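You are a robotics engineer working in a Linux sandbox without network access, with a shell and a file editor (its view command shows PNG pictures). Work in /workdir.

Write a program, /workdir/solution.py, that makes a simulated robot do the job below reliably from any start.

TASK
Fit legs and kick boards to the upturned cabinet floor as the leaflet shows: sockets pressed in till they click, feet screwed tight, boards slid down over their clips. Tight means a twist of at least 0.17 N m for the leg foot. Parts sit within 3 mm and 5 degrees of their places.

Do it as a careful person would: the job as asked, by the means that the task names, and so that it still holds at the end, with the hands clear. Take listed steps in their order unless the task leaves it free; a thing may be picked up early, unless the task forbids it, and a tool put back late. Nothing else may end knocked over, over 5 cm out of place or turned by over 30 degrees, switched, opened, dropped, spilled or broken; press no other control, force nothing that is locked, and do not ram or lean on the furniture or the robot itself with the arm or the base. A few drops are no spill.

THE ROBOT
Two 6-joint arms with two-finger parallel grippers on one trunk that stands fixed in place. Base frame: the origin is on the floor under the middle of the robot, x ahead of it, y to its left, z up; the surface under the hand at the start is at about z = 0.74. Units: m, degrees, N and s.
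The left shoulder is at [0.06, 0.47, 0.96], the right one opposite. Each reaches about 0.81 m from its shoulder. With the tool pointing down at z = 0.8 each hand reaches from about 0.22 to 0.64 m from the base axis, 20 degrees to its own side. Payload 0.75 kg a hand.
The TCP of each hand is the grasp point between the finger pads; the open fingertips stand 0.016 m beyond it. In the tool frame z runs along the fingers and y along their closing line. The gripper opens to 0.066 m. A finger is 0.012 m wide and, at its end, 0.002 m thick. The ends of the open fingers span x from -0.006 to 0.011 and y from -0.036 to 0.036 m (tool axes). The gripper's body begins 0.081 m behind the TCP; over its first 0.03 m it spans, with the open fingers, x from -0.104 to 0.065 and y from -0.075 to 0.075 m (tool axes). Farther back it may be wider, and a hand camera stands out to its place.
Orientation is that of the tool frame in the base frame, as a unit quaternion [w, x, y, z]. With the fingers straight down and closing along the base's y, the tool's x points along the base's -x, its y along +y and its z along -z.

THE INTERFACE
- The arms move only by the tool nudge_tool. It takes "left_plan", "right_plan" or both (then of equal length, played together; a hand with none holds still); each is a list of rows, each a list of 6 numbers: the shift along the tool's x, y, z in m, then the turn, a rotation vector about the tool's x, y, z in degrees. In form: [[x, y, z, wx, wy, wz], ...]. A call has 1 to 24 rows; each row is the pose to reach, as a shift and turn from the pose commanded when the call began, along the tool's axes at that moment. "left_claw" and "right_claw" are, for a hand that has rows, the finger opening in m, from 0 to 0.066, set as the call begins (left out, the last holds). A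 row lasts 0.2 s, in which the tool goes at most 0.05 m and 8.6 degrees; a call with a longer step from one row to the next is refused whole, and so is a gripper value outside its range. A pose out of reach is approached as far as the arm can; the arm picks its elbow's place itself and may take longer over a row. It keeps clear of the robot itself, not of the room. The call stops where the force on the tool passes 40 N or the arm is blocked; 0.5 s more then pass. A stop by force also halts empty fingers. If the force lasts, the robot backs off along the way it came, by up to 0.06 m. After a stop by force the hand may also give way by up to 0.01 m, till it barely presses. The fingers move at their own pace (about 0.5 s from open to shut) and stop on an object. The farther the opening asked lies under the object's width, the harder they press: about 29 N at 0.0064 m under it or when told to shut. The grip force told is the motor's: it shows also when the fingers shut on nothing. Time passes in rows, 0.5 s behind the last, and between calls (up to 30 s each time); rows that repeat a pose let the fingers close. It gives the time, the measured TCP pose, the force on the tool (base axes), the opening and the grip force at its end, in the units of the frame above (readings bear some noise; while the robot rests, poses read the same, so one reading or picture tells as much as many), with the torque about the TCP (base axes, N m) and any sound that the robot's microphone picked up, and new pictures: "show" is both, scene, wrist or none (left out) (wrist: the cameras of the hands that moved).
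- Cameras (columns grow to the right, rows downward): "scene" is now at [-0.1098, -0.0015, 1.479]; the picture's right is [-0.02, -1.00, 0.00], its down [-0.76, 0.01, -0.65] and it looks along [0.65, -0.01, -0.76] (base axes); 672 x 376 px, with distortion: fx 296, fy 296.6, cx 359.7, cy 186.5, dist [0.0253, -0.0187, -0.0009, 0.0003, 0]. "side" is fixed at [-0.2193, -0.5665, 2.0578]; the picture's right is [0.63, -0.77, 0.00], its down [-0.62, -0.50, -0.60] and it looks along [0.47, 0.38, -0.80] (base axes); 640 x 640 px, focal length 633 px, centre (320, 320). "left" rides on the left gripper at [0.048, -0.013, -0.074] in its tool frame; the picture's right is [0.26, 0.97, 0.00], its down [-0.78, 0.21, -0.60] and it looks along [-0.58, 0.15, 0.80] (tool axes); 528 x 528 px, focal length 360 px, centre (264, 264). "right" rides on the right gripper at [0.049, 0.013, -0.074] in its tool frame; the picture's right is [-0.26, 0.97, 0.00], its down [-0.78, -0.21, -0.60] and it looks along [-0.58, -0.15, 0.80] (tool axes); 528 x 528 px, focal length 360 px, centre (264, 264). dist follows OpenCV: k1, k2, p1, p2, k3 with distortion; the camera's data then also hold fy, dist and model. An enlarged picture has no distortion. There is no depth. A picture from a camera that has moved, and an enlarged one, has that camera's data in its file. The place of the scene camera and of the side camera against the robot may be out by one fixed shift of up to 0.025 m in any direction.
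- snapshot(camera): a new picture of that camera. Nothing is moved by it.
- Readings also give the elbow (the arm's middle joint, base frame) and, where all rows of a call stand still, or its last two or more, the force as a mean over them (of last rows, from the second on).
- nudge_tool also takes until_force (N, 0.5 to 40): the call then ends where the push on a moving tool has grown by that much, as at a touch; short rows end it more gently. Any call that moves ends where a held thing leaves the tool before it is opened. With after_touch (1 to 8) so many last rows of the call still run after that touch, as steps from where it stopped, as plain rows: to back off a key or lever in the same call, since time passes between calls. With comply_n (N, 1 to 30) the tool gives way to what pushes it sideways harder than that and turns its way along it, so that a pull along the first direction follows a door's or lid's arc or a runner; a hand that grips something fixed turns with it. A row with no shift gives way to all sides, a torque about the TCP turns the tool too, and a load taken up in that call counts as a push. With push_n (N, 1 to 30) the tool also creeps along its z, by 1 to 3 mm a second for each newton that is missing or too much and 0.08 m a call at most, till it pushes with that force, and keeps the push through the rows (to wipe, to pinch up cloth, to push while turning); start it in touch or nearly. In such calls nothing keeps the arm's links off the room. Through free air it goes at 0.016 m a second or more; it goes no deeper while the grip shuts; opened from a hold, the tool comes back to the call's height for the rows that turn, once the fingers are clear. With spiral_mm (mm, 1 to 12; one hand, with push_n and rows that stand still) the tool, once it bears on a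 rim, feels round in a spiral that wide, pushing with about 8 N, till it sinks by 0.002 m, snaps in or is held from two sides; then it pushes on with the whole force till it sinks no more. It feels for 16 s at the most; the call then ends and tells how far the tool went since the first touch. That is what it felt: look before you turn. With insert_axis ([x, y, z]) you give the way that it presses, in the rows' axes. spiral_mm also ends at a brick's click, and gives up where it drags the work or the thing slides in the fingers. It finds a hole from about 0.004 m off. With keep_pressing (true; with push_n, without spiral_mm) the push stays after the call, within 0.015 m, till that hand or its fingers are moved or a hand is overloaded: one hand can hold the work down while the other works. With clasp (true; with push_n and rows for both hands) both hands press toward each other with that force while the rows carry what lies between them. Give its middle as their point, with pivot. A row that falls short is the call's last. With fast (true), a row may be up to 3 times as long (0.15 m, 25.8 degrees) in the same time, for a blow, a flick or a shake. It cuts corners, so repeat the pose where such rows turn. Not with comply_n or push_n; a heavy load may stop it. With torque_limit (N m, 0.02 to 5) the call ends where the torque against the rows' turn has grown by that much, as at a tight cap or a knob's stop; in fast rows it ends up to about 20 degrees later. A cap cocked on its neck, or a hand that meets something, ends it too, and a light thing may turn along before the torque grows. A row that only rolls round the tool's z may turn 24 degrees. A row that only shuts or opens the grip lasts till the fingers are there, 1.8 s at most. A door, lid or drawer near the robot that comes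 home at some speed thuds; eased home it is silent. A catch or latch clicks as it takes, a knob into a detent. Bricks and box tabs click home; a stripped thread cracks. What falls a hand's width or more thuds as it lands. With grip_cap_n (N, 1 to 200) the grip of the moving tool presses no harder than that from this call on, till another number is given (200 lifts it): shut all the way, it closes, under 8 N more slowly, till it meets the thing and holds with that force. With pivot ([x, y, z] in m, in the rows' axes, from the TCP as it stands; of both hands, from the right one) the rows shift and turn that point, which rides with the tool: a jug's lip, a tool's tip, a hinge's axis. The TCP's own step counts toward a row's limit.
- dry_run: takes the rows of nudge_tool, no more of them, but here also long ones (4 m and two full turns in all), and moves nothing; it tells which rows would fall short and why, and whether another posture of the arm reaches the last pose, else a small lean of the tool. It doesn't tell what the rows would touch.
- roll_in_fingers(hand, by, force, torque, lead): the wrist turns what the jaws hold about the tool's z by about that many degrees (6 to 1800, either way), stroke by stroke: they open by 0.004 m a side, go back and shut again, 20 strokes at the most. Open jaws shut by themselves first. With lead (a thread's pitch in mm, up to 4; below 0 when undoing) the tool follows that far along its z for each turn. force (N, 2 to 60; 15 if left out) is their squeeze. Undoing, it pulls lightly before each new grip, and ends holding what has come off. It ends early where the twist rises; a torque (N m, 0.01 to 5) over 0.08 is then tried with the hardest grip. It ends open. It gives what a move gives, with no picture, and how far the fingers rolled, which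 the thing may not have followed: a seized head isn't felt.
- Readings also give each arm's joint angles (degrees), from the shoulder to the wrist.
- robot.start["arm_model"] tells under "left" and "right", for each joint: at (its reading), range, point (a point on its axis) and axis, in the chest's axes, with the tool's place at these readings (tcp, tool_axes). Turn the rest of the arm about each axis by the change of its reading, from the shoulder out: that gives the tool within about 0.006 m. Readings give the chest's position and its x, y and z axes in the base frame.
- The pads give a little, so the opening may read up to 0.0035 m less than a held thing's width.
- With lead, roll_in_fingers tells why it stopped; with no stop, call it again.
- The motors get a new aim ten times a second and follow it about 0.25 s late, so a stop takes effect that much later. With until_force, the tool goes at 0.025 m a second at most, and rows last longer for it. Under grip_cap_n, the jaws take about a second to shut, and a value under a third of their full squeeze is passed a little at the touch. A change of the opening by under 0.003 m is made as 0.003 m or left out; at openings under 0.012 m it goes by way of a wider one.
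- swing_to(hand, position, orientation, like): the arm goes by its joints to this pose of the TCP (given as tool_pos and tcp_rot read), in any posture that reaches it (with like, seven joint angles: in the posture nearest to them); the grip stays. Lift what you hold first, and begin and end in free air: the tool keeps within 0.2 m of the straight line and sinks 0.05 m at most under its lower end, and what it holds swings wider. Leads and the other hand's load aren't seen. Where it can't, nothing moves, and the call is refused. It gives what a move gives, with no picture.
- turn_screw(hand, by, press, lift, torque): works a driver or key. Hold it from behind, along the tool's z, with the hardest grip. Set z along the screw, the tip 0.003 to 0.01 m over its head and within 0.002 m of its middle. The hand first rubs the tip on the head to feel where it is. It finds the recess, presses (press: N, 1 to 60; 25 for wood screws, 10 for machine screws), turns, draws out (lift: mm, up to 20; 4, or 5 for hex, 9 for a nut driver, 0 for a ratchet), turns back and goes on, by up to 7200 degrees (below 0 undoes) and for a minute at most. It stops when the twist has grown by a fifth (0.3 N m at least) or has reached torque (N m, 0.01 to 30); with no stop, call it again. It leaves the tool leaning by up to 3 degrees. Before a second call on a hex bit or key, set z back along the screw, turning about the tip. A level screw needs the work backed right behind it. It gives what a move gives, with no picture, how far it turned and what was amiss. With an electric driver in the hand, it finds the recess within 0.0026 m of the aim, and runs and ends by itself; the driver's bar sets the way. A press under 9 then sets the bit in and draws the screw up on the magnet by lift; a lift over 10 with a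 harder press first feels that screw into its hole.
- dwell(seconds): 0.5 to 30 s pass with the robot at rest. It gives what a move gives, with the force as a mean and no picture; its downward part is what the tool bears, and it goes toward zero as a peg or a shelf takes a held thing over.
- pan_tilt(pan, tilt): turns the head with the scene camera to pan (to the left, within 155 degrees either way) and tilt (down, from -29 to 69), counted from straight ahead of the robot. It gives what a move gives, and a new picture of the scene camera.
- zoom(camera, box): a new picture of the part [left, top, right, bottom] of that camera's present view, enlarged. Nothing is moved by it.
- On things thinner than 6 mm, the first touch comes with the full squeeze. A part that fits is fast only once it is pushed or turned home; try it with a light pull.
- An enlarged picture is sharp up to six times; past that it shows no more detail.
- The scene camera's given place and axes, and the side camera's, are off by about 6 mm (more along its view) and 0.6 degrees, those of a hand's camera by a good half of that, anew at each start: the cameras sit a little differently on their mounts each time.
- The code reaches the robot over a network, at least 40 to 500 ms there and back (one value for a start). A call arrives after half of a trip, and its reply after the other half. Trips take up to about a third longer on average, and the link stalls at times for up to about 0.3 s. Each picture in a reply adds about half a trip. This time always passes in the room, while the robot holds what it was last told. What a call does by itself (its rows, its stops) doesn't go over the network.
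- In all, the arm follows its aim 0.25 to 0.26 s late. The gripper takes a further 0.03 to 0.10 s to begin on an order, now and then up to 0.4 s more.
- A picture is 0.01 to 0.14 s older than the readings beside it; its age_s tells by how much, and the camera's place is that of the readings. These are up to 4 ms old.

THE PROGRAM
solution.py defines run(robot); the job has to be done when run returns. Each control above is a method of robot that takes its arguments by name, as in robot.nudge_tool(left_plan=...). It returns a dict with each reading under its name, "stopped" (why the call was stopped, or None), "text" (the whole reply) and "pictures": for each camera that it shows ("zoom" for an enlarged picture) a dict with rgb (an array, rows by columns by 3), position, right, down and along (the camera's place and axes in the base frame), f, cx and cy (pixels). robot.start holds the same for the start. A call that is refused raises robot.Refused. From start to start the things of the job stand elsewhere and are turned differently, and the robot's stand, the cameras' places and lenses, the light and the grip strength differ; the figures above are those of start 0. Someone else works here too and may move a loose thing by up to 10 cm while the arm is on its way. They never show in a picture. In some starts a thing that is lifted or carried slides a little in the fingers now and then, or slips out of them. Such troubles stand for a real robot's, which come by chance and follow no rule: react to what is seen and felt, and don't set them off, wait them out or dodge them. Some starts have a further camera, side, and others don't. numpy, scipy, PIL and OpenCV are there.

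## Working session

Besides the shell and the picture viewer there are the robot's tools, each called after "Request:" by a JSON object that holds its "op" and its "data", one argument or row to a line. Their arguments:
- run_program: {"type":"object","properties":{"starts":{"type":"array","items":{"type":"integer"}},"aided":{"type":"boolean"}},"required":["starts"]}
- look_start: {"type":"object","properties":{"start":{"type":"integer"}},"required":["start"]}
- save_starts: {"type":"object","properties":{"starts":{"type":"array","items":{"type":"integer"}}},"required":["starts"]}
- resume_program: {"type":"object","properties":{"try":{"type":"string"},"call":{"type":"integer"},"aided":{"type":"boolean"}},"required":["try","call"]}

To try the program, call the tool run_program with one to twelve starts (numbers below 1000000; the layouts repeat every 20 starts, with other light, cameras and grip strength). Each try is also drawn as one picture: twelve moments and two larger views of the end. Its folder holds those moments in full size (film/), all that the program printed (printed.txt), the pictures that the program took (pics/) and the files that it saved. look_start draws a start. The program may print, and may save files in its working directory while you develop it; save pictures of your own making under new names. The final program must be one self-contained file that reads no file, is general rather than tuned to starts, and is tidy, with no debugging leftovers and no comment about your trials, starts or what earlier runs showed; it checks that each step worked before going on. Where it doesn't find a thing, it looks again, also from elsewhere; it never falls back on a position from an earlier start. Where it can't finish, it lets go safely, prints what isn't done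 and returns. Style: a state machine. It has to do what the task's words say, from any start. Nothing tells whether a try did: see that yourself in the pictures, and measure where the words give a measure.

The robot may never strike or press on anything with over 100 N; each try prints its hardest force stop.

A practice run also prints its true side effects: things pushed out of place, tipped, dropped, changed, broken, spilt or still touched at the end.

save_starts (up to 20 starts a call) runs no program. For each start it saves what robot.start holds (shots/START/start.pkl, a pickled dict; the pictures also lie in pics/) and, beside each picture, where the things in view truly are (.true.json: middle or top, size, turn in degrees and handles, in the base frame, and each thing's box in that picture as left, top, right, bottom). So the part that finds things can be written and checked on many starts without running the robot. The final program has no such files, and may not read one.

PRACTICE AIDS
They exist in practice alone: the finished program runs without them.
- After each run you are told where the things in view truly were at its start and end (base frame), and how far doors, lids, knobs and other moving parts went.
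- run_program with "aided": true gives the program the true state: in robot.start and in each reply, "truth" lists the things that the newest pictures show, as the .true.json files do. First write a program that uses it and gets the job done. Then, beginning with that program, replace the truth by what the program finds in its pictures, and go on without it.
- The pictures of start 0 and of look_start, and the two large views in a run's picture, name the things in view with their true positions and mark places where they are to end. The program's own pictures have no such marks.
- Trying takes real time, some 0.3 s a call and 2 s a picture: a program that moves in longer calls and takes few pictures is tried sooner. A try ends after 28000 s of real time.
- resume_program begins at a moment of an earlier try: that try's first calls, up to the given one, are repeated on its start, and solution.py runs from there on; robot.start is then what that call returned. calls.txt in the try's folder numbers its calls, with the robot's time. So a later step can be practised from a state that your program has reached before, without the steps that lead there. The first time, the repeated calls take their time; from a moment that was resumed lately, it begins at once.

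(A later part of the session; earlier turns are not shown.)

```bash
cd /workdir && cat src/p3_vision.py src/p5_calib.py
```

```text
# ---------------------------------------------------------------- pictures

def camera_pose(picture):
    return pose(picture["position"], Rotation.from_matrix(
        np.array([picture["right"], picture["down"], picture["along"]]).T).as_matrix())


class View:
    """A picture without distortion, and the true pose of its camera."""

    def __init__(self, picture, frame):
        self.rgb, self.frame, self.focal = picture["rgb"], frame, picture["f"]
        self.centre = np.array([picture["cx"], picture["cy"]]) - 0.5
        self.size = np.array(self.rgb.shape[1::-1])
        self.screens, self.grains = [], {}

    def shades(self):
        return np.log(cv2.GaussianBlur(self.rgb.astype(np.float32), (0, 0), 0.7) + 14)

    def grain(self, shrink):
        """The doubled direction of the edges in a shrunk picture, weighted by their clearness."""
        if shrink not in self.grains:
            small = cv2.resize(self.shades, None, fx=1 / shrink, fy=1 / shrink, interpolation=cv2.INTER_AREA)
            dx, dy = (cv2.Scharr(small, -1, *way) / 32 for way in ((1, 0), (0, 1)))
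            xx, xy, yy = (dx * dx).sum(2), (dx * dy).sum(2), (dy * dy).sum(2)
            self.grains[shrink] = cv2.GaussianBlur(np.dstack([xx - yy, 2 * xy]) / (xx + yy + 0.1 ** 2)[..., None], (0, 0), 0.7)
        return self.grains[shrink]

    def sample(self, image, pixels):
        flat = pixels.reshape(-1, pixels.shape[-2], 2).astype(np.float32)
        values = cv2.remap(image, flat, None, cv2.INTER_LINEAR, borderMode=cv2.BORDER_REPLICATE)
        return values.reshape(pixels.shape[:-1] + (-1,))

    def clear(self, points, others=()):
        """Which points are in the picture, and hidden neither by the hand nor by other things."""
        seen = self.shows(self.pixels(points))
        for hulls, frame, margin in [*self.screens, *others]:
            back = inverse(frame)
            seen[seen] = ~hulls.hides(apply(back, points[seen]), apply(back, self.eye[None])[0], margin)
        return seen

    @property
    def eye(self):
        return self.frame[:3, 3]

    def pixels(self, points):
        local = (points - self.eye) @ self.frame[:3, :3]
        return self.focal * local[..., :2] / np.maximum(local[..., 2:], 1e-3) + self.centre

    def shows(self, pixels, margin=2):
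        return ((pixels > margin) & (pixels < self.size - 1 - margin)).all(-1)

    def rays(self, pixels):
        flat = (pixels - self.centre) / self.focal
        return np.concatenate([flat, np.ones_like(flat[..., :1])], -1) @ self.frame[:3, :3].T

    @property
    def matrix(self):
        """Takes a ray in the base's axes to its pixel."""
        return np.array([[self.focal, 0, self.centre[0]], [0, self.focal, self.centre[1]], [0, 0, 1]]) @ self.frame[:3, :3].T

    def box(self, points, margin):
        """The part of the picture to enlarge so as to take in these points."""
        pixels = np.clip(self.pixels(points), 0, self.size)
        spans = np.ptp(pixels, axis=0) + 2 * margin * self.focal / np.linalg.norm(np.mean(points, 0) - self.eye)
        half = np.clip((spans / self.size).max(), 1 / 6, 1) * self.size / 2
        middle = np.clip((pixels.min(0) + pixels.max(0)) / 2, half, self.size - half)
        return np.r_[middle - half, middle + half].round().astype(int).tolist()

    def on_level(self, pixels, height):
        rays = self.rays(pixels)
        return self.eye + rays * (height - self.eye[2]) / rays[..., 2:]


def dark_spots(view):
    """Centres of small dark spots on light wood."""
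    grey = cv2.GaussianBlur(view.rgb[..., 0].astype(np.float32), (0, 0), 0.6)
    ground = cv2.morphologyEx(grey, cv2.MORPH_CLOSE, np.ones((25, 25), np.uint8))
    count, labels, stats, _ = cv2.connectedComponentsWithStats((grey < 0.68 * ground).astype(np.uint8))
    spots = []
    for label in range(1, count):
        x, y, w, h, area = stats[label]
        if not (8 <= area <= 500 and area > 0.55 * w * h
                and view.shows(np.array([[x, y], [x + w, y + h]]), 4).all()):
            continue
        window = np.s_[y - 4:y + h + 4, x - 4:x + w + 4]
        spot = (labels[window] == label).astype(np.uint8)
        near = cv2.dilate(spot, np.ones((5, 5), np.uint8)) > 0
        ring = (cv2.dilate(spot, np.ones((9, 9), np.uint8)) > 0) & ~near
        level = np.median(grey[window][ring])
        weights = np.clip((0.95 * level - grey[window]) / (0.45 * level), 0, 1) * near
        if grey[window][ring].min() > 0.85 * level and weights.sum() > 3:
            spots.append((np.mgrid[window] * weights).sum((1, 2))[::-1] / weights.sum())
    return np.reshape(spots, (-1, 2))


def find_holes(view, least=11):
    """The camera's pose in the floor's frame, from the floor's sixteen holes; else None."""
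    spots = dark_spots(view)
    if len(spots) < least:
        return None
    seen = view.on_level(spots, FLOOR_Z)[:, :2]
    pattern = HOLES[:, :2] @ axis_turn(2, np.arange(-21, 22, 3) * DEG)[:, :2, :2]
    guesses = (pattern[:, None] - pattern[:, :, None])[:, :, None] + seen[:, None]
    guesses = guesses.reshape(-1, len(HOLES), 2)
    misses = np.linalg.norm(guesses[:, :, None] - seen, axis=-1).min(2)
    for guess in guesses[np.argsort(np.minimum(misses, 14 * MM).sum(1))[:12]]:
        for limit in (13 * MM, 8 * MM, 5 * MM):
            distances = np.linalg.norm(guess[:, None] - seen, axis=-1)
            nearest, hit = distances.argmin(1), distances.min(1) < limit
            plane = np.c_[HOLES[:, :2], np.ones(len(HOLES))]
            guess = plane @ np.linalg.lstsq(plane[hit], seen[nearest[hit]])[0]
        if len(set(nearest[hit])) < least:
            continue
        flat = (spots[nearest[hit]] - view.centre) / view.focal
        _, spin, place = cv2.solvePnP(HOLES[hit], flat, np.eye(3), None, flags=cv2.SOLVEPNP_IPPE)
        spin, place = cv2.solvePnPRefineLM(HOLES[hit], flat, np.eye(3), None, spin, place)
        floor = step_pose(np.r_[place.ravel(), spin.ravel()])
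        local = apply(floor, HOLES[hit])
        if abs(local[:, :2] / local[:, 2:] - flat).max() * view.focal < 0.6:
            return inverse(floor)
    return None


class Trace:
    """A shape's edges in one view, each with the steps of colour that lie across it."""

    def __init__(self, view, shape, frame, reach, others=()):
        index, points, sideways, trust = shape.outline(apply(inverse(frame), view.eye[None])[0])
        seen = view.clear(apply(frame, points), others)
        self.view, self.index, self.points, self.trust = view, index[seen], points[seen], trust[seen]
        self.sight = seen.sum() / max(1, len(seen))
        if not seen.any():
            return
        world = apply(frame, self.points)
        self.pixels = view.pixels(world)
        ways = unit(view.pixels(world + MM * shape.tangents[self.index] @ frame[:3, :3].T) - self.pixels)
        self.normals = ways[:, ::-1] * [1, -1]
        across = ((view.pixels(world + MM * sideways[seen] @ frame[:3, :3].T) - self.pixels) * self.normals).sum(1)
        self.normals *= np.where(across < 0, -1, 1)[:, None]
        self.scale = view.focal / np.median((world - view.eye) @ view.frame[:3, 2])
        steps = np.arange(-round(reach * self.scale) - 3, round(reach * self.scale) + 4)
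        line = self.pixels[:, None] + steps[:, None] * self.normals[:, None]
        spread = max(1.0, 0.5 * MM * self.scale)
        profile = np.mean([view.sample(view.shades, line + k * spread * ways[:, None]) for k in (-1, 0, 1)], 0)
        slope = np.linalg.norm(profile[:, 2:] - profile[:, :-2], axis=-1) / 2
        before, here, after = slope[:, :-2], slope[:, 1:-1], slope[:, 2:]
        self.places = steps[2:-2] + np.clip((after - before) / np.maximum(4 * here - 2 * (before + after), 1e-6), -1, 1)
        self.strengths = (here > before) * (here >= after) * here ** 2 / (here ** 2 + 0.06 ** 2)

    def misses(self, frame):
        return ((self.view.pixels(apply(frame, self.points)) - self.pixels) * self.normals).sum(1)

    def pull(self, frame, blur):
        """For each edge point, the way in metres to the likeliest step, and its weight."""
        gaps = self.places - self.misses(frame)[:, None]
        likely = self.strengths * np.exp(-0.5 * (gaps / max(blur * self.scale, 0.7)) ** 2)
        best = np.arange(len(gaps)), likely.argmax(1)
        return gaps[best] / self.scale, likely[best]


def edge_scores(view, shape, frame, shifts, coarse=MM, others=(), most=160):
    """How well the picture's edges suit a shape moved by each of these shifts."""
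    index, points, _, trust = shape.outline(apply(inverse(frame), view.eye[None])[0])
    points = apply(frame, points)
    chosen = np.flatnonzero(view.clear(points, others))
    chosen = chosen[::len(chosen) // most + 1]
    if len(chosen) < 10:
        return np.zeros(len(shifts))
    points, trust = points[chosen], trust[chosen]
    ways = unit(view.pixels(points + MM * shape.tangents[index[chosen]] @ frame[:3, :3].T) - view.pixels(points))
    wanted = -np.c_[ways[:, 0] ** 2 - ways[:, 1] ** 2, 2 * ways.prod(1)] * trust[:, None] / trust.sum()
    shrink = max(1, round(coarse * view.focal / np.linalg.norm(points.mean(0) - view.eye)))
    local, moves = ((points - view.eye) @ view.frame[:3, :3]).astype(np.float32), shifts @ view.frame[:3, :3]
    local = local + moves.astype(np.float32)[:, None]
    pixels = local[..., :2] / local[..., 2:] * np.float32(view.focal / shrink) + np.float32((view.centre + 0.5) / shrink - 0.5)
    return view.sample(view.grain(shrink), pixels).reshape(len(shifts), -1) @ wanted.ravel()


def disc(radius, step):
    """Level shifts on a grid within a radius."""
    ticks = np.arange(-(radius // step), radius // step + 1) * step
    shifts = np.array([[x, y, 0] for x in ticks for y in ticks])
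    return shifts[np.linalg.norm(shifts, axis=1) <= radius]


def spun(frame, centre, spin):
    """A pose turned about a point by a turn given in the base's axes."""
    return pose(centre) @ spin @ pose(-centre) @ frame


def likely_poses(shape, view, frames, shifts, others=(), step=1.2 * MM):
    """Distinct poses from among these, each moved by each shift, the best suited and least moved first."""
    scores = np.array([edge_scores(view, shape, frame, shifts, step, others) for frame in frames])
    scores *= 1 - 0.05 * np.linalg.norm(shifts, axis=1) / abs(shifts).max()
    corners = apply(np.array(frames), shape.corners[::1 + len(shape.corners) // 8])
    while scores.max() > -np.inf:
        which, where = np.unravel_index(scores.argmax(), scores.shape)
        yield pose(shifts[where]) @ frames[which]
        moves = (corners - corners[which])[:, None] + (shifts - shifts[where])[:, None]
        scores[(moves ** 2).sum(-1).max(-1) < (3 * step) ** 2] = -np.inf


def turned(shape, frame, angles, axis=UP):
    """A pose turned about the shape's middle by each of these angles in degrees."""
    centre = apply(frame, shape.middle[None])[0]
    return [spun(frame, centre, step_pose(np.r_[0, 0, 0, axis * angle * DEG])) for angle in angles]


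def search_shape(shape, frame, view, radius, angles=(0,), others=(), step=1.2 * MM):
    """The best suited pose among level shifts and turns of a first guess."""
    return next(likely_poses(shape, view, turned(shape, frame, angles), disc(radius, step), others, step))


LEVEL = (0, 1, 5)
UPRIGHT = (0, 1, 2, 5)
FREE = (0, 1, 2, 3, 4, 5)


def fit_shape(shape, frame, view, free=LEVEL, blurs=(1.5, 0.8, 0.5, 0.3), others=(), slack=(5 * MM, 6 * DEG)):
    """Move a shape onto its edges in a view; give its pose and the share of edges found."""
    basis = np.eye(6)[list(free)]
    middle = pose(apply(frame, shape.middle[None])[0])
    stiffness = np.diag((0.3 * MM / (basis @ np.repeat(slack, 3))) ** 2)
    values, start, share = np.zeros(len(basis)), inverse(middle) @ frame, 0.0

    def moved(values):
        return middle @ step_pose(values @ basis) @ start

    for blur in np.array(blurs) * MM:
        trace = Trace(view, shape, moved(values), 2.5 * blur, others)
        if len(trace.index) < 6:
            return frame, 0.0
        rates = np.array([trace.misses(moved(values + 1e-5 * step)) for step in np.eye(len(basis))]).T / (1e-5 * trace.scale)
        for _ in range(4):
            gaps, weights = trace.pull(moved(values), blur)
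            weighted = rates.T * weights * trace.trust
            values = values + np.linalg.solve(weighted @ rates + stiffness, weighted @ gaps - stiffness @ values)
        share = np.average(weights, weights=trace.trust)
    return moved(values), share


def locate(shape, view, frames, shifts, free, others=(), tries=3, **options):
    """Fit a shape from its likeliest poses; give the best pose and its share of edges."""
    guesses = itertools.islice(likely_poses(shape, view, frames, shifts, others), tries)
    return max((fit_shape(shape, guess, view, free, others=others, **options) for guess in guesses), key=lambda fit: fit[1])


def fit_leaning(shape, frame, view, others=()):
    """Fit a shape that may lean, with its lowest corner kept at its height."""
    free = fit_shape(shape, frame, view, FREE, (2, 1.5, 1, 0.5), others)[0]
    drop = apply(frame, shape.corners)[:, 2].min() - apply(free, shape.corners)[:, 2].min()
    ray = free[:3, 3] - view.eye
    return fit_shape(shape, pose(ray * drop / ray[2]) @ free, view, others=others)
# ---------------------------------------------------------------- calibration

class Head:
    """The scene camera, set to look over the bench."""

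    def __init__(self, robot):
        self.robot = robot
        picture = robot.pan_tilt(pan=0, tilt=52)["pictures"]["scene"]
        self.correction = np.eye(4)
        self.whole = View(picture, camera_pose(picture))

    def look(self, points, margin=0.0):
        """An enlarged picture that takes in these points."""
        picture = self.robot.zoom(camera="scene", box=self.whole.box(points, margin))["pictures"]["zoom"]
        return View(picture, self.correction @ camera_pose(picture))

    def overview(self, bench, rows, columns):
        """One picture of the bench, put together from enlarged ones."""
        (near, right), (far, left) = bench
        pixels = self.whole.pixels(np.array([[x, y, z] for x in (near, far - 0.06) for y in (right + 0.04, left - 0.04)
                                             for z in (BENCH_Z, BENCH_Z + 0.06)]))
        low, high = np.maximum(pixels.min(0), 0), np.minimum(pixels.max(0), self.whole.size)
        tile = (high - low) / [columns, rows]
        scale = min(1 / ((tile + 6) / self.whole.size).max(), 3.4)
        centre = (self.whole.centre - low) * scale
        whole = View({"rgb": np.zeros((*((high - low) * scale).astype(int)[::-1], 3), np.uint8),
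                      "f": self.whole.focal * scale, "cx": centre[0], "cy": centre[1]}, self.whole.frame)
        for column, row in itertools.product(range(columns), range(rows)):
            corners = low + tile * [[column, row], [column + 1, row + 1]] + [[-3], [3]]
            view = self.look(self.whole.on_level(corners, BENCH_Z))
            cv2.warpPerspective(view.rgb, whole.matrix @ np.linalg.inv(view.matrix), whole.size.tolist(), whole.rgb,
                                cv2.INTER_LINEAR, cv2.BORDER_TRANSPARENT)
        return whole

    def settle(self, given, true):
        self.correction = true @ inverse(given) @ self.correction
        self.whole.frame = true @ inverse(given) @ self.whole.frame


def level_pose(x, y, z, angle):
    return pose((x, y, z), axis_turn(2, angle))


def sight_floor(head):
    """The head camera's pose as given, and its pose in the floor's frame."""
    for x, y in itertools.product((0.48, 0.58, 0.40), (-0.05, -0.2, 0.1)):
        view = head.look([x, y, FLOOR_Z] + CORNERS * [0.2, 0.3, 0])
        camera = find_holes(view, least=9)
        if camera is not None:
            closer = head.look(apply(view.frame @ inverse(camera), HOLES * 1.35))
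            better = find_holes(closer, least=9)
            return view.frame, camera if better is None else better
    raise Trouble("the cabinet floor was not found")


def lookouts(arm, floor, count):
    """Well spread postures in which the hand's camera sees a floor's holes from on high."""
    random = np.random.default_rng(0)
    draws = random.uniform((-150, -60, -25, 0.22, -0.1, -0.15), (50, 28, 25, 0.42, 0.45, 0.15), (6000, 6))
    tools = np.tile(np.eye(4), (len(draws), 1, 1))
    tools[:, :3, :3] = Rotation.from_euler("ZYX", draws[:, :3] * [arm.sign, 1, 1], degrees=True).as_matrix()
    tools = tools @ TOOL_DOWN
    sight = arm.mount[:3, 3] + draws[:, 3:4] * unit(np.c_[draws[:, 5], -draws[:, 4], np.ones(len(draws))] @ arm.mount[:3, :3].T)
    tools[:, :3, 3] = floor[:3, 3] - (tools[:, :3, :3] @ sight[..., None])[..., 0]
    joints = arm.solve(tools)
    usable = (joints[:, 2] > 36 * DEG) & (tools[:, 2, 3] > 0.92) & (abs(tools[:, 0, 3] - 0.42) < 0.2)
    usable &= unit((tools @ arm.mount)[:, :3, 3] - floor[:3, 3])[:, 2] > 0.62
    holes = apply(floor, HOLES * 1.15)
    shown = np.array([arm.view_from(tool, OPEN).clear(holes).sum() for tool in tools[usable]])
    if len(shown) < 3 * count:
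        return []
    joints = joints[usable][shown >= min(14, np.sort(shown)[-3 * count])]
    chosen, scale = [joints[0]], joints.std(0)
    while len(chosen) < count:
        spread = np.linalg.norm((joints[:, None] - chosen) / scale, axis=-1).min(1)
        chosen.append(joints[spread.argmax()])
    return sorted(chosen, key=lambda one: one[5])


def fit_calibration(arms, sights, rough):
    """Set each arm's joint offsets, base and camera mount; give the floor's pose."""
    def adopt(values):
        for arm, own in zip(arms, values[3:].reshape(-1, 17)):
            arm.offsets, arm.mount = own[:6], arm.given_mount @ step_pose(own[6:12])
            arm.base = pose(arm.shoulder) @ step_pose(np.r_[own[12:], 0]) @ pose(-arm.shoulder)
        return level_pose(values[0], values[1], FLOOR_Z, values[2])

    def misfits(values):
        floor = adopt(values)
        out = [0.3 * (values[:2] - rough[:2, 3]) / 0.03]
        for arm, own in zip(arms, values[3:].reshape(-1, 17)):
            out.append(0.3 * own / np.repeat([0.05, 0.003, 0.006, 0.003, 0.0015, 0.003], [6, 3, 3, 2, 1, 2]))
            if sights[arm.side]:
                joints, cameras = map(np.array, zip(*sights[arm.side]))
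                steps = pose_step(inverse(floor @ cameras) @ arm.tool_at(joints) @ arm.mount)
                out.append((steps / np.repeat([MM, DEG / 3], 3)).ravel())
        return np.concatenate(out)

    start = np.r_[rough[:2, 3], heading(rough), np.zeros(17 * len(arms))]
    return adopt(least_squares(misfits, start, x_scale=0.01, loss="soft_l1").x)


def calibrate(head, arms, count=12):
    """Calibrate both arms and the head on the floor's holes; give the floor's pose."""
    given, camera = sight_floor(head)
    floor, sights = given @ inverse(camera), {arm.side: [] for arm in arms}
    for arm in arms:
        unread = []
        for joints in lookouts(arm, floor, count):
            arm.follow([joints] * 3, claw=OPEN)
            view = arm.look()
            unread.append((arm.joints, view))
            for joints, view in unread[::-1]:
                view.frame = arm.tool_at(joints) @ arm.mount
                seen = find_holes(view, least=10)
                if seen is not None:
                    sights[arm.side].append((joints, seen))
                    unread = [one for one in unread if one[1] is not view]
                    floor = fit_calibration(arms, sights, floor)
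        arm.follow([arm.rest])
        if len(sights[arm.side]) < 5:
            raise Trouble(f"the {arm.side} hand's camera did not make out the floor's holes")
    if gap(inverse(camera), inverse(sight_floor(head)[1]))[0] > 4 * MM:
        raise Trouble("the cabinet floor was moved while the arms were measured")
    head.settle(given, floor @ camera)
    return floor
```

```bash
cd /workdir && cat src/p6_things.py
```

```text
# ---------------------------------------------------------------- things

def resting(shape, down):
    """A shape's pose when it lies at the origin on the face that looks this way."""
    planes = ConvexHull(shape.corners).equations
    plane = planes[(planes[:, :3] @ down).argmax()]
    frame = pose(rotation=Rotation.align_vectors(-UP, plane[:3])[0].as_matrix())
    return shift(*-(frame[:2, :3] @ shape.middle), -plane[3]) @ frame


@dataclass(eq=False)
class Kind:
    """A sort of thing: its tint is a span of brightness and one of warmth, both against the bench's."""
    name: str
    shape: Shape
    count: int
    tint: tuple
    downs: tuple = ()
    twins: tuple = (np.eye(4),)
    metal: bool = False

    def __post_init__(self):
        shape = self.shape
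        self.rests = [resting(shape, down) for down in ((0, 0, -1), *self.downs)]
        points = np.random.default_rng(0).uniform(shape.low, shape.high, (3000, 3))
        self.filling = points[shape.distance(points) < -0.8 * MM][:90]
        self.skin = shape.points[::max(1, len(shape.points) // 200)]

    def span(self, rest):
        """The turn in degrees after which a part that rests in this way looks the same again."""
        return 360 / len([twin for twin in self.twins if np.allclose(twin[:3, :3] @ rest[2, :3], rest[2, :3])])

    def upright(self, frame):
        return any((frame @ twin)[2, 2] > 0.95 for twin in self.twins)

    def marks(self, frame):
        """Points of a thing in this pose that show its tint; bright metal shows it on top only."""
        points = apply(frame, self.filling)
        if self.metal and abs(frame[2, 2]) > 0.9:
            points[:, 2] = apply(frame, self.shape.corners)[:, 2].max()
        return points


def turns(count):
    return tuple(turn("z", 360 * k / count) for k in range(count))


def flipped(shape, axis):
    return pose(UP * shape.high[2]) @ step_pose(np.r_[0, 0, 0, np.pi * unit(np.array(axis, float))])


WOOD, WALNUT = (-0.6, 0.7, 0.09, 0.5), (-1.7, -0.3, 0.1, 0.52)
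BOARD_DOWNS = (0, -1, 0), (0, 1, 0), (0, 0, 1)
SOCKETS = Kind("socket", SOCKET, 4, (-4, -0.65, -0.5, -0.02), ((1, 0, 0.26), (0, 0, 1)), turns(4))
POSTS = Kind("post", POST, 4, (-1.5, -0.2, -0.45, -0.08), ((1, 0, 0), (0, 0, 1)), turns(4))
CLIPS = Kind("clip", CLIP, 4, (-1.6, 0.5, 0.55, 3), ((0, 1, 0), (-1, 0, 0)), (np.eye(4), flipped(CLIP, (1, 0, 0))))
FEET = Kind("foot", FOOT, 4, (-4, 1, -0.5, -0.09), ((1, 0, -0.54), (0, 0, 1)), turns(16))
LONG_BOARDS = Kind("long board", LONG_BOARD, 1, WALNUT, BOARD_DOWNS)
SHORT_BOARDS = Kind("short board", SHORT_BOARD, 1, WALNUT, BOARD_DOWNS)
TRIMS = Kind("corner trim", TRIM, 1, (-0.8, 0.3, -0.45, -0.11), ((-1, 0, 0), (1, 0, 0), (1, 1, 0)),
             (np.eye(4), flipped(TRIM, (1, 1, 0))), metal=True)
STRIPS = Kind("strip", STRIP, 1, WOOD, (), turns(2))
RACKS = Kind("rack", RACK, 1, WOOD, (), turns(2))
PANELS = Kind("floor", PANEL, 1, WOOD)
CARDS = Kind("leaflet", CARD, 1, WOOD)
BOARDS = LONG_BOARDS, SHORT_BOARDS
PARTS = *BOARDS, POSTS, FEET, SOCKETS, CLIPS, TRIMS
POCKET = 8 * MM
BENCH = np.array([[-0.232, -0.67], [0.42, 0.67]])


@dataclass(eq=False)
class Thing:
    """A thing on the bench. One that has a seat is fast once it is found pressed or screwed home."""
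    kind: Kind
    frame: np.ndarray
    seat: object = None
    score: float = 1.0
    fast: bool = False
    shifts: int = 0
    origin: np.ndarray = None

    @property
    def middle(self):
        return apply(self.frame, self.kind.shape.middle[None])[0]

    @property
    def corners(self):
        return apply(self.frame, self.kind.shape.corners)

    def distance(self, points):
        return self.kind.shape.distance(apply(inverse(self.frame), points))

    def covers(self, points, margin=0.0):
        """Whether points lie over this thing's base."""
        local, shape = apply(inverse(self.frame), points)[..., :2], self.kind.shape
        return ((local > shape.low[:2] - margin) & (local < shape.high[:2] + margin)).all(-1)


def screens(things, around=None, margin=1.5 * MM):
    """These things as what may hide another; with a thing given, only its neighbours."""
    return [(thing.kind.shape, thing.frame, margin) for thing in things if around is None or thing is not around
            and np.linalg.norm(thing.middle - around.middle) < thing.kind.shape.radius + around.kind.shape.radius + 0.1]


class Finder:
    """Finds things in one view by their tints and their edges."""

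    def __init__(self, view, world):
        self.view, self.world, self.tints = view, world, {}
        self.shrink = max(1, round(1.2 * MM * view.focal / (view.eye[2] - BENCH_Z)))
        ticks = [np.arange(*span, 4 * MM) for span in world.bench.T]
        self.grid = np.stack(np.meshgrid(*ticks, [BENCH_Z]), -1).reshape(-1, 3)
        self.grid = self.grid[view.shows(view.pixels(self.grid))]
        small = cv2.resize(view.shades, None, fx=1 / self.shrink, fy=1 / self.shrink, interpolation=cv2.INTER_AREA)
        pixels = (np.moveaxis(np.indices(small.shape[:2])[::-1], 0, -1) + 0.5) * self.shrink - 0.5
        ground = view.on_level(pixels, BENCH_Z)[..., :2]
        self.unseen = ((ground < world.bench[0]) | (ground > world.bench[1])).any(-1).astype(np.uint8)
        self.unseen[[0, -1]] = self.unseen[:, [0, -1]] = 1
        for hulls, frame, margin in view.screens:
            self.paint(self.unseen, hulls, frame, 2 * margin)
        small = small - self.bench_shade(small)
        self.brightness, self.warmth = small.mean(2), small[..., 0] - small[..., 2]

    def bench_shade(self, small):
        """The bench's own colour at each pixel, as a smooth surface."""
        y, x = np.indices(small.shape[:2]) / max(small.shape) - 0.5
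        terms = np.dstack([x ** i * y ** j for i in range(4) for j in range(4 - i)]).astype(np.float32)
        bare = self.grid[self.sample(self.hidden(self.world.things), self.grid) == 0][::5]
        if len(bare) < 100:
            return np.median(small, (0, 1))
        known, shades = self.sample(terms, bare), self.sample(small, bare)
        level = np.median(shades, 0)
        misses = shades - level
        for width in (0.3, 0.15, 0.1, 0.07):
            weighted = known.T * np.exp(-(misses.mean(1) / width) ** 2 - (misses.std(1) / 0.04) ** 2)
            factors = np.linalg.solve(weighted @ known + 0.02 * np.eye(known.shape[1]), weighted @ (shades - level))
            misses = shades - level - known @ factors
        return level + terms @ factors

    def pixels(self, points):
        return (self.view.pixels(points) + 0.5) / self.shrink - 0.5

    def sample(self, image, points):
        x, y = np.moveaxis(np.clip(self.pixels(points).round(), 0, np.array(image.shape[1::-1]) - 1).astype(int), -1, 0)
        return image[y, x]

    def paint(self, mask, hulls, frame, margin):
        for cloud in hulls.clouds:
            cloud = apply(frame, cloud)
            depth = ((cloud - self.view.eye) @ self.view.frame[:3, 2]).clip(0.02)
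            outline = cv2.convexHull(self.pixels(cloud).clip(-5000, 5000).round().astype(np.int32))
            cv2.fillConvexPoly(mask, outline, 1)
            cv2.polylines(mask, [outline], True, 1, 1 + int(2 * margin * self.view.focal / depth.mean() / self.shrink))

    def hidden(self, things):
        """The pixels that are off the bench, or taken up by the hand or by these things."""
        mask = self.unseen.copy()
        for thing in things:
            self.paint(mask, thing.kind.shape, thing.frame, 1.5 * MM)
        return mask

    def tinted(self, tint):
        """For each pixel, from 1 where it has this tint to -1."""
        if tint not in self.tints:
            margins = [(self.brightness - tint[0]) / 0.1, (tint[1] - self.brightness) / 0.1,
                       (self.warmth - tint[2]) / 0.04, (tint[3] - self.warmth) / 0.04]
            self.tints[tint] = np.clip(np.minimum.reduce(margins), -1, 1)
        return self.tints[tint]

    def evidence(self, kind, but=None):
        """The kind's tint; where a known thing shows, nothing counts against it, nor for it if they look alike."""
        things = self.world.all(CARDS, *PARTS) if kind in PARTS else self.world.things
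        things = [thing for thing in things if thing is not but]
        alike = [thing for thing in things if max(thing.kind.tint[2], kind.tint[2]) < min(thing.kind.tint[3], kind.tint[3])]
        tint = self.tinted(kind.tint)
        return np.where(self.hidden(things), 0.7 * np.maximum(tint, 0) * (1 - self.hidden(alike)), tint)

    def guesses(self, kind, rest, evidence, count):
        """The likeliest rough poses of a kind that rests in this way."""
        shape = kind.shape
        places = self.grid + UP * self.world.support(kind, self.grid)[:, None]
        near = cv2.dilate(cv2.blur(evidence, (3, 3)), np.ones((17, 17), np.uint8))
        places = places[self.sample(near, places + UP * kind.marks(rest)[:, 2].mean()) > 0.3]
        for card in self.world.all(CARDS):
            local = apply(inverse(card.frame), places)
            places = places[(local[:, 0] < -5 * MM) | (abs(local[:, 1]) > CARD.high[1])]
        reach = np.linalg.norm(apply(rest, shape.corners)[:, :2], axis=1).max()
        span = kind.span(rest)
        angles = np.linspace(0, span, round(span * DEG * reach / (6 * MM)), endpoint=False)
        cells = np.unique((places[:, :2] // 0.12) @ [1, 100], return_inverse=True)[1]
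        fills, groups = [], []
        for k, angle in enumerate(angles):
            points = kind.marks(turn("z", angle) @ rest)
            fill = self.sample(evidence, places[:, None] + points[:10]).mean(1)
            fill[fill > -0.1] = self.sample(evidence, places[fill > -0.1, None] + points[10:]).mean(1)
            fills.append(fill)
            groups += [(fill[cells == cell].max(), k, cell) for cell in np.unique(cells[fill > 0.1])]
        rows = []
        for best, k, cell in sorted(groups)[-200:]:
            chosen = (cells == cell) & (fills[k] > max(0.1, best - 0.45))
            centre = places[chosen].mean(0)
            guess = Thing(kind, pose(centre) @ turn("z", angles[k]) @ rest)
            others = screens(self.world.all(*PARTS), guess)
            edges = edge_scores(self.view, shape, guess.frame, places[chosen] - centre, 3 * MM, others)
            rows += list(np.c_[edges * (1 + fills[k][chosen]), np.full(len(edges), angles[k]), places[chosen]])
        rows = np.reshape(rows, (-1, 5))
        while count and len(rows):
            _, angle, *place = rows[rows[:, 0].argmax()]
            yield pose(place) @ turn("z", angle) @ rest, 2 * MM / reach / DEG
            alike = abs((rows[:, 1] - angle + span / 2) % span - span / 2) < 50
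            rows, count = rows[~alike | (np.linalg.norm(rows[:, 2:] - place, axis=1) > 0.016)], count - 1

    def rate(self, thing, evidence=None):
        """Score how well a thing shows at its place; give how much of it is in sight, and the edges it explains."""
        shape, others = thing.kind.shape, screens(self.world.things, thing)
        trace = Trace(self.view, shape, thing.frame, 1.5 * MM, others)
        thing.score = 0.0
        if len(trace.index) < 12:
            return 0.0, 0.0
        weights, trust = trace.pull(thing.frame, 0.5 * MM)[1], trace.trust
        evidence = self.evidence(thing.kind, thing) if evidence is None else evidence
        votes = self.sample(evidence, thing.kind.marks(thing.frame))
        tint = np.clip(0.4 + votes.sum() / (abs(votes).sum() + 12), 0, 1)
        thing.score = tint * np.average(weights, weights=trust) * min(1.0, 0.5 + trace.sight)
        return trace.sight, (tint * weights - 0.3) @ trust * shape.spacing

    def refine(self, thing, radius, angles=(0,)):
        """The pose near a thing's own in which it shows best."""
        shape, others = thing.kind.shape, screens(self.world.things, thing)
        frame = search_shape(shape, thing.frame, self.view, radius, angles, others, 1.5 * MM)
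        return fit_shape(shape, frame, self.view, blurs=(1.5, 0.8, 0.5), others=others)[0]

    def candidates(self, kind, lying):
        evidence = self.evidence(kind).astype(np.float32)
        count = 4 + self.world.missing(kind) * (4 if kind in (CLIPS, TRIMS) else 1)
        upright = [kind.rests[0]] + [shift(z=POCKET) @ kind.rests[0]] * (kind in BOARDS)
        guesses = [guess for rest in upright + kind.rests[1:] * lying for guess in self.guesses(kind, rest, evidence, count)]
        for frame, angle in guesses + [(frame, 1) for frame in self.world.niches(kind)]:
            thing = Thing(kind, frame)
            thing.frame = self.refine(thing, 6.1 * MM, (-angle, 0, angle))
            yield self.rate(thing, evidence)[1] * (1.15 if frame[2, 2] > 0.9 else 1), thing

    def add(self, kinds, least, lying=False):
        """Put the best suited things of these kinds into the world, up to their numbers."""
        found = [one for kind in kinds if self.world.missing(kind) for one in self.candidates(kind, lying)]
        for _, thing in sorted(found, key=lambda one: -one[0]):
            if self.world.missing(thing.kind) and not self.world.overlaps(thing):
                self.rate(thing)
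                if thing.score > least + 0.2 * self.world.refuted(thing):
                    self.world.things.append(thing)

    def review(self):
        """Drop the loose things that no longer show where they were; whether there were any."""
        gone = []
        for thing in self.world.loose(*PARTS, STRIPS, RACKS):
            frame, before = thing.frame, thing.score
            thing.frame = self.refine(thing, 4.6 * MM)
            if self.rate(thing)[0] > 0.35 and thing.score < min(0.3, 0.5 * before):
                gone.append(thing)
            thing.frame, thing.score = frame, max(thing.score, 0.8 * before)
        self.world.things = [thing for thing in self.world.things if thing not in gone]
        return bool(gone)

    def review_boards(self):
        """Measure the fitted boards: one beside its seat is loose, and one far out in its play is not fast."""
        for board in (board for board in self.world.all(*BOARDS) if board.seat):
            seat, board.frame = board.seat, self.refine(board, 0.04)
            x, y = (inverse(self.world.home(seat)) @ board.frame)[:2, 3]
            if np.hypot(x, y) > 6 * MM:
                board.seat, board.fast = None, False
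            elif seat.away * x < 0 or np.hypot(x, y) > 2.3 * MM:
                board.fast &= board.shifts >= 3 or not self.world.empty(STEPS[-1])

    def add_card(self):
        shifts = disc(0.16, 3 * MM)
        shifts = shifts[abs(shifts[:, 0]) < 0.05]
        frames = [self.world.floor @ shift(0.265, 0, BENCH_Z - FLOOR_Z) @ turn("z", angle) @ turn("y", 25)
                  for angle in range(-15, 16)]
        scores = np.array([edge_scores(self.view, CARD, frame, shifts, 3 * MM) for frame in frames])
        which, where = np.unravel_index(scores.argmax(), scores.shape)
        self.world.things.append(Thing(CARDS, pose(shifts[where]) @ frames[which]))

    def complete(self):
        """Look for all that is missing: first for what shows clearly, then for the rest."""
        if self.world.missing(CARDS):
            self.add_card()
        self.add((STRIPS,), 0.06)
        self.add(BOARDS, 0.35, lying=True)
        self.add((RACKS,), 0.15)
        for least, lying in ((0.58, False), (0.45, True), (0.33, True)):
            self.add(PARTS, least, lying)
        self.add((STRIPS, RACKS), 0.15)

    def find_floor(self):
        """Follow the cabinet floor, which is loose, to where it now lies."""
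        world = self.world
        others = screens(world.things, world.panel)
        for radius, angles, step in ((0.012, range(-2, 3), 1.2 * MM), (0.12, range(-30, 31), 3 * MM)):
            frame = search_shape(PANEL, world.floor, self.view, radius, angles, others, step)
            frame, share = fit_shape(PANEL, frame, self.view, blurs=(3, 1.5, 0.8, 0.5, 0.3), others=others)
            if share > 0.5:
                return world.move_floor(frame)
        raise Trouble("the cabinet floor was not made out")


@dataclass(eq=False)
class Seat:
    """A part's place in the floor's frame, what guides it, how deep it goes, and how far short it is let go.

    For a board, away is the sense along its length that leads from the corner.
    """
    kind: Kind
    frame: np.ndarray
    guides: tuple
    depth: float
    short: float = 0.0
    away: int = 0

    def aside(self, lengthwise, outward):
        """A board's shift by so many millimetres away from the corner and from the legs."""
        return shift(self.away * lengthwise * MM, -abs(self.away) * outward * MM)


def on_leg(kind, leg, guide, bottom, depth, angle=0, short=0):
    return Seat(kind, pose(LEGS[leg] + bottom * MM * UP) @ turn("z", angle), (guide,), depth * MM, short * MM)


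# The leaflet's steps. Legs are numbered front left, front right, back right, back left.
STEPS = (
    [on_leg(SOCKETS, leg, PANELS, -11, 11) for leg in (3, 2, 0, 1)],
    [on_leg(POSTS, leg, SOCKETS, 5, 24) for leg in (3, 2, 0, 1)],
    [on_leg(CLIPS, leg, POSTS, 29, 56, 180) for leg in (0, 1)],
    [on_leg(CLIPS, 2, POSTS, 29, 56, -90), on_leg(CLIPS, 1, POSTS, 43, 42, -90)],
    [on_leg(FEET, leg, POSTS, 63.7, 21.2, short=12) for leg in (3, 2, 0, 1)],
    [Seat(LONG_BOARDS, shift(-100.8 * MM, 15 * MM) @ turn("z", -90), (CLIPS,), 43 * MM, away=-1)],
    [Seat(SHORT_BOARDS, shift(7.5 * MM, -120.8 * MM), (CLIPS,), 57 * MM, away=1)],
    [Seat(TRIMS, shift(-108.8 * MM, -128.8 * MM), BOARDS, 90 * MM, 16 * MM)])
SEATS = [seat for step in STEPS for seat in step]


class World:
    """What is known to be on the bench, and what went wrong so far."""

    def __init__(self, floor):
        self.panel = Thing(PANELS, floor)
        self.things, self.bench = [self.panel], BENCH + floor[:2, 3]
        self.failures, self.phantoms = [], []

    @property
    def floor(self):
        return self.panel.frame

    def home(self, seat):
        return self.floor @ seat.frame

    def berth(self, seat):
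        """Where a part stands when it is let go in a seat."""
        return raised(self.home(seat), seat.short)

    def guides(self, seat):
        """The things along which a part slides into a seat, the lowest first."""
        near = self.touching(Thing(seat.kind, self.home(seat)))
        return sorted((thing for thing in near if thing.kind in seat.guides and (thing.seat or thing.kind is PANELS)),
                      key=lambda thing: round(thing.frame[2, 3], 3))

    def mouth(self, seat, guide):
        """The point at which a part enters a guide."""
        points, top = apply(self.home(seat), seat.kind.shape.points), guide.corners[:, 2].max()
        near = points[guide.distance(points) < 3 * MM]
        return np.r_[(near.min(0) + near.max(0))[:2] / 2, top]

    def all(self, *kinds):
        return [thing for thing in self.things if thing.kind in kinds]

    def loose(self, *kinds):
        return [thing for thing in self.all(*kinds) if not thing.seat]

    def missing(self, kind):
        return kind.count - len(self.all(kind))

    def empty(self, seats):
        filled = [thing.seat for thing in self.things]
        return [seat for seat in seats if seat not in filled]

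    def open_seats(self):
        """The seats still to be filled in the first step that is not done."""
        return next(filter(None, map(self.empty, STEPS)), [])

    def niches(self, kind):
        """Poses inside other things in which one of this kind may stand."""
        if kind is RACKS:
            return [raised(board.frame @ shift(x * MM, y * MM), BENCH_Z - board.frame[2, 3]) for board in self.loose(*BOARDS)
                    if board.kind.upright(board.frame) for x in range(-30, 31, 10) for y in (-46, 30)]
        return [frame for seat in self.open_seats() if seat.kind is kind for frame in (self.home(seat), self.berth(seat))]

    def adopt(self):
        """Count the loose parts that stand in an open seat as put there."""
        for thing, seat in itertools.product(self.loose(*PARTS), self.open_seats()):
            if thing.kind is seat.kind and not thing.seat and self.empty([seat]):
                for frame, twin in itertools.product((self.home(seat), self.berth(seat)), thing.kind.twins):
                    if (np.array(gap(thing.frame @ twin, frame)) < (4 * MM, 12 * DEG)).all():
                        thing.seat, thing.frame = seat, frame

    def touching(self, thing):
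        points = apply(thing.frame, thing.kind.shape.points)
        return [other for other in self.things if other is not thing and other.distance(points).min() < 3 * MM]

    def refuted(self, thing):
        """How often a closer look found no such thing at this place."""
        return sum(other.kind is thing.kind and np.linalg.norm(other.middle - thing.middle) < 0.012 for other in self.phantoms)

    def mishaps(self, arm, tools):
        """The extra cost of tool poses that are like those in which something went wrong."""
        costs = np.zeros(len(tools))
        for failed in (tool for other, tool in self.failures if other is arm):
            near = np.linalg.norm(tools[:, :2, 3] - failed[:2, 3], axis=1) < 0.035
            costs += 2.0 * near * ((tools[:, :3, :3] * failed[:3, :3]).sum((1, 2)) > 2.9)
        return costs

    def move_floor(self, frame):
        for thing in self.things:
            if thing is not self.panel and (thing.seat or self.on_floor(thing)):
                thing.frame = frame @ inverse(self.floor) @ thing.frame
        self.panel.frame = frame

    def on_floor(self, thing):
        return self.panel.covers(thing.middle[None])[0]

    def support(self, kind, points):
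        """How far above the bench a thing of this kind stands at these points."""
        heights = np.zeros(len(points))
        for holder, kinds, height in ((PANELS, PARTS, FLOOR_Z - BENCH_Z), (STRIPS, (FEET,), POCKET)):
            for thing in self.all(holder) if kind in kinds else ():
                heights[thing.covers(points)] = height
        return heights

    def overlaps(self, thing):
        points = apply(thing.frame, thing.kind.filling)
        rivals = self.all(*PARTS) if thing.kind in PARTS else self.things
        return any((other.distance(points) < (-MM if other.seat else 3 * MM)).mean() > (0.5 if other.seat else 0.08)
                   for other in rivals if other is not thing)

    def foreseen(self, kind):
        """This world with all that is fitted before the last part of a kind, and that part's seat."""
        seat = [seat for seat in SEATS if seat.kind is kind][-1]
        later = copy.copy(self)
        later.things = self.things + [Thing(other.kind, self.home(other), other) for other in self.empty(SEATS[:SEATS.index(seat)])]
        return later, seat
```

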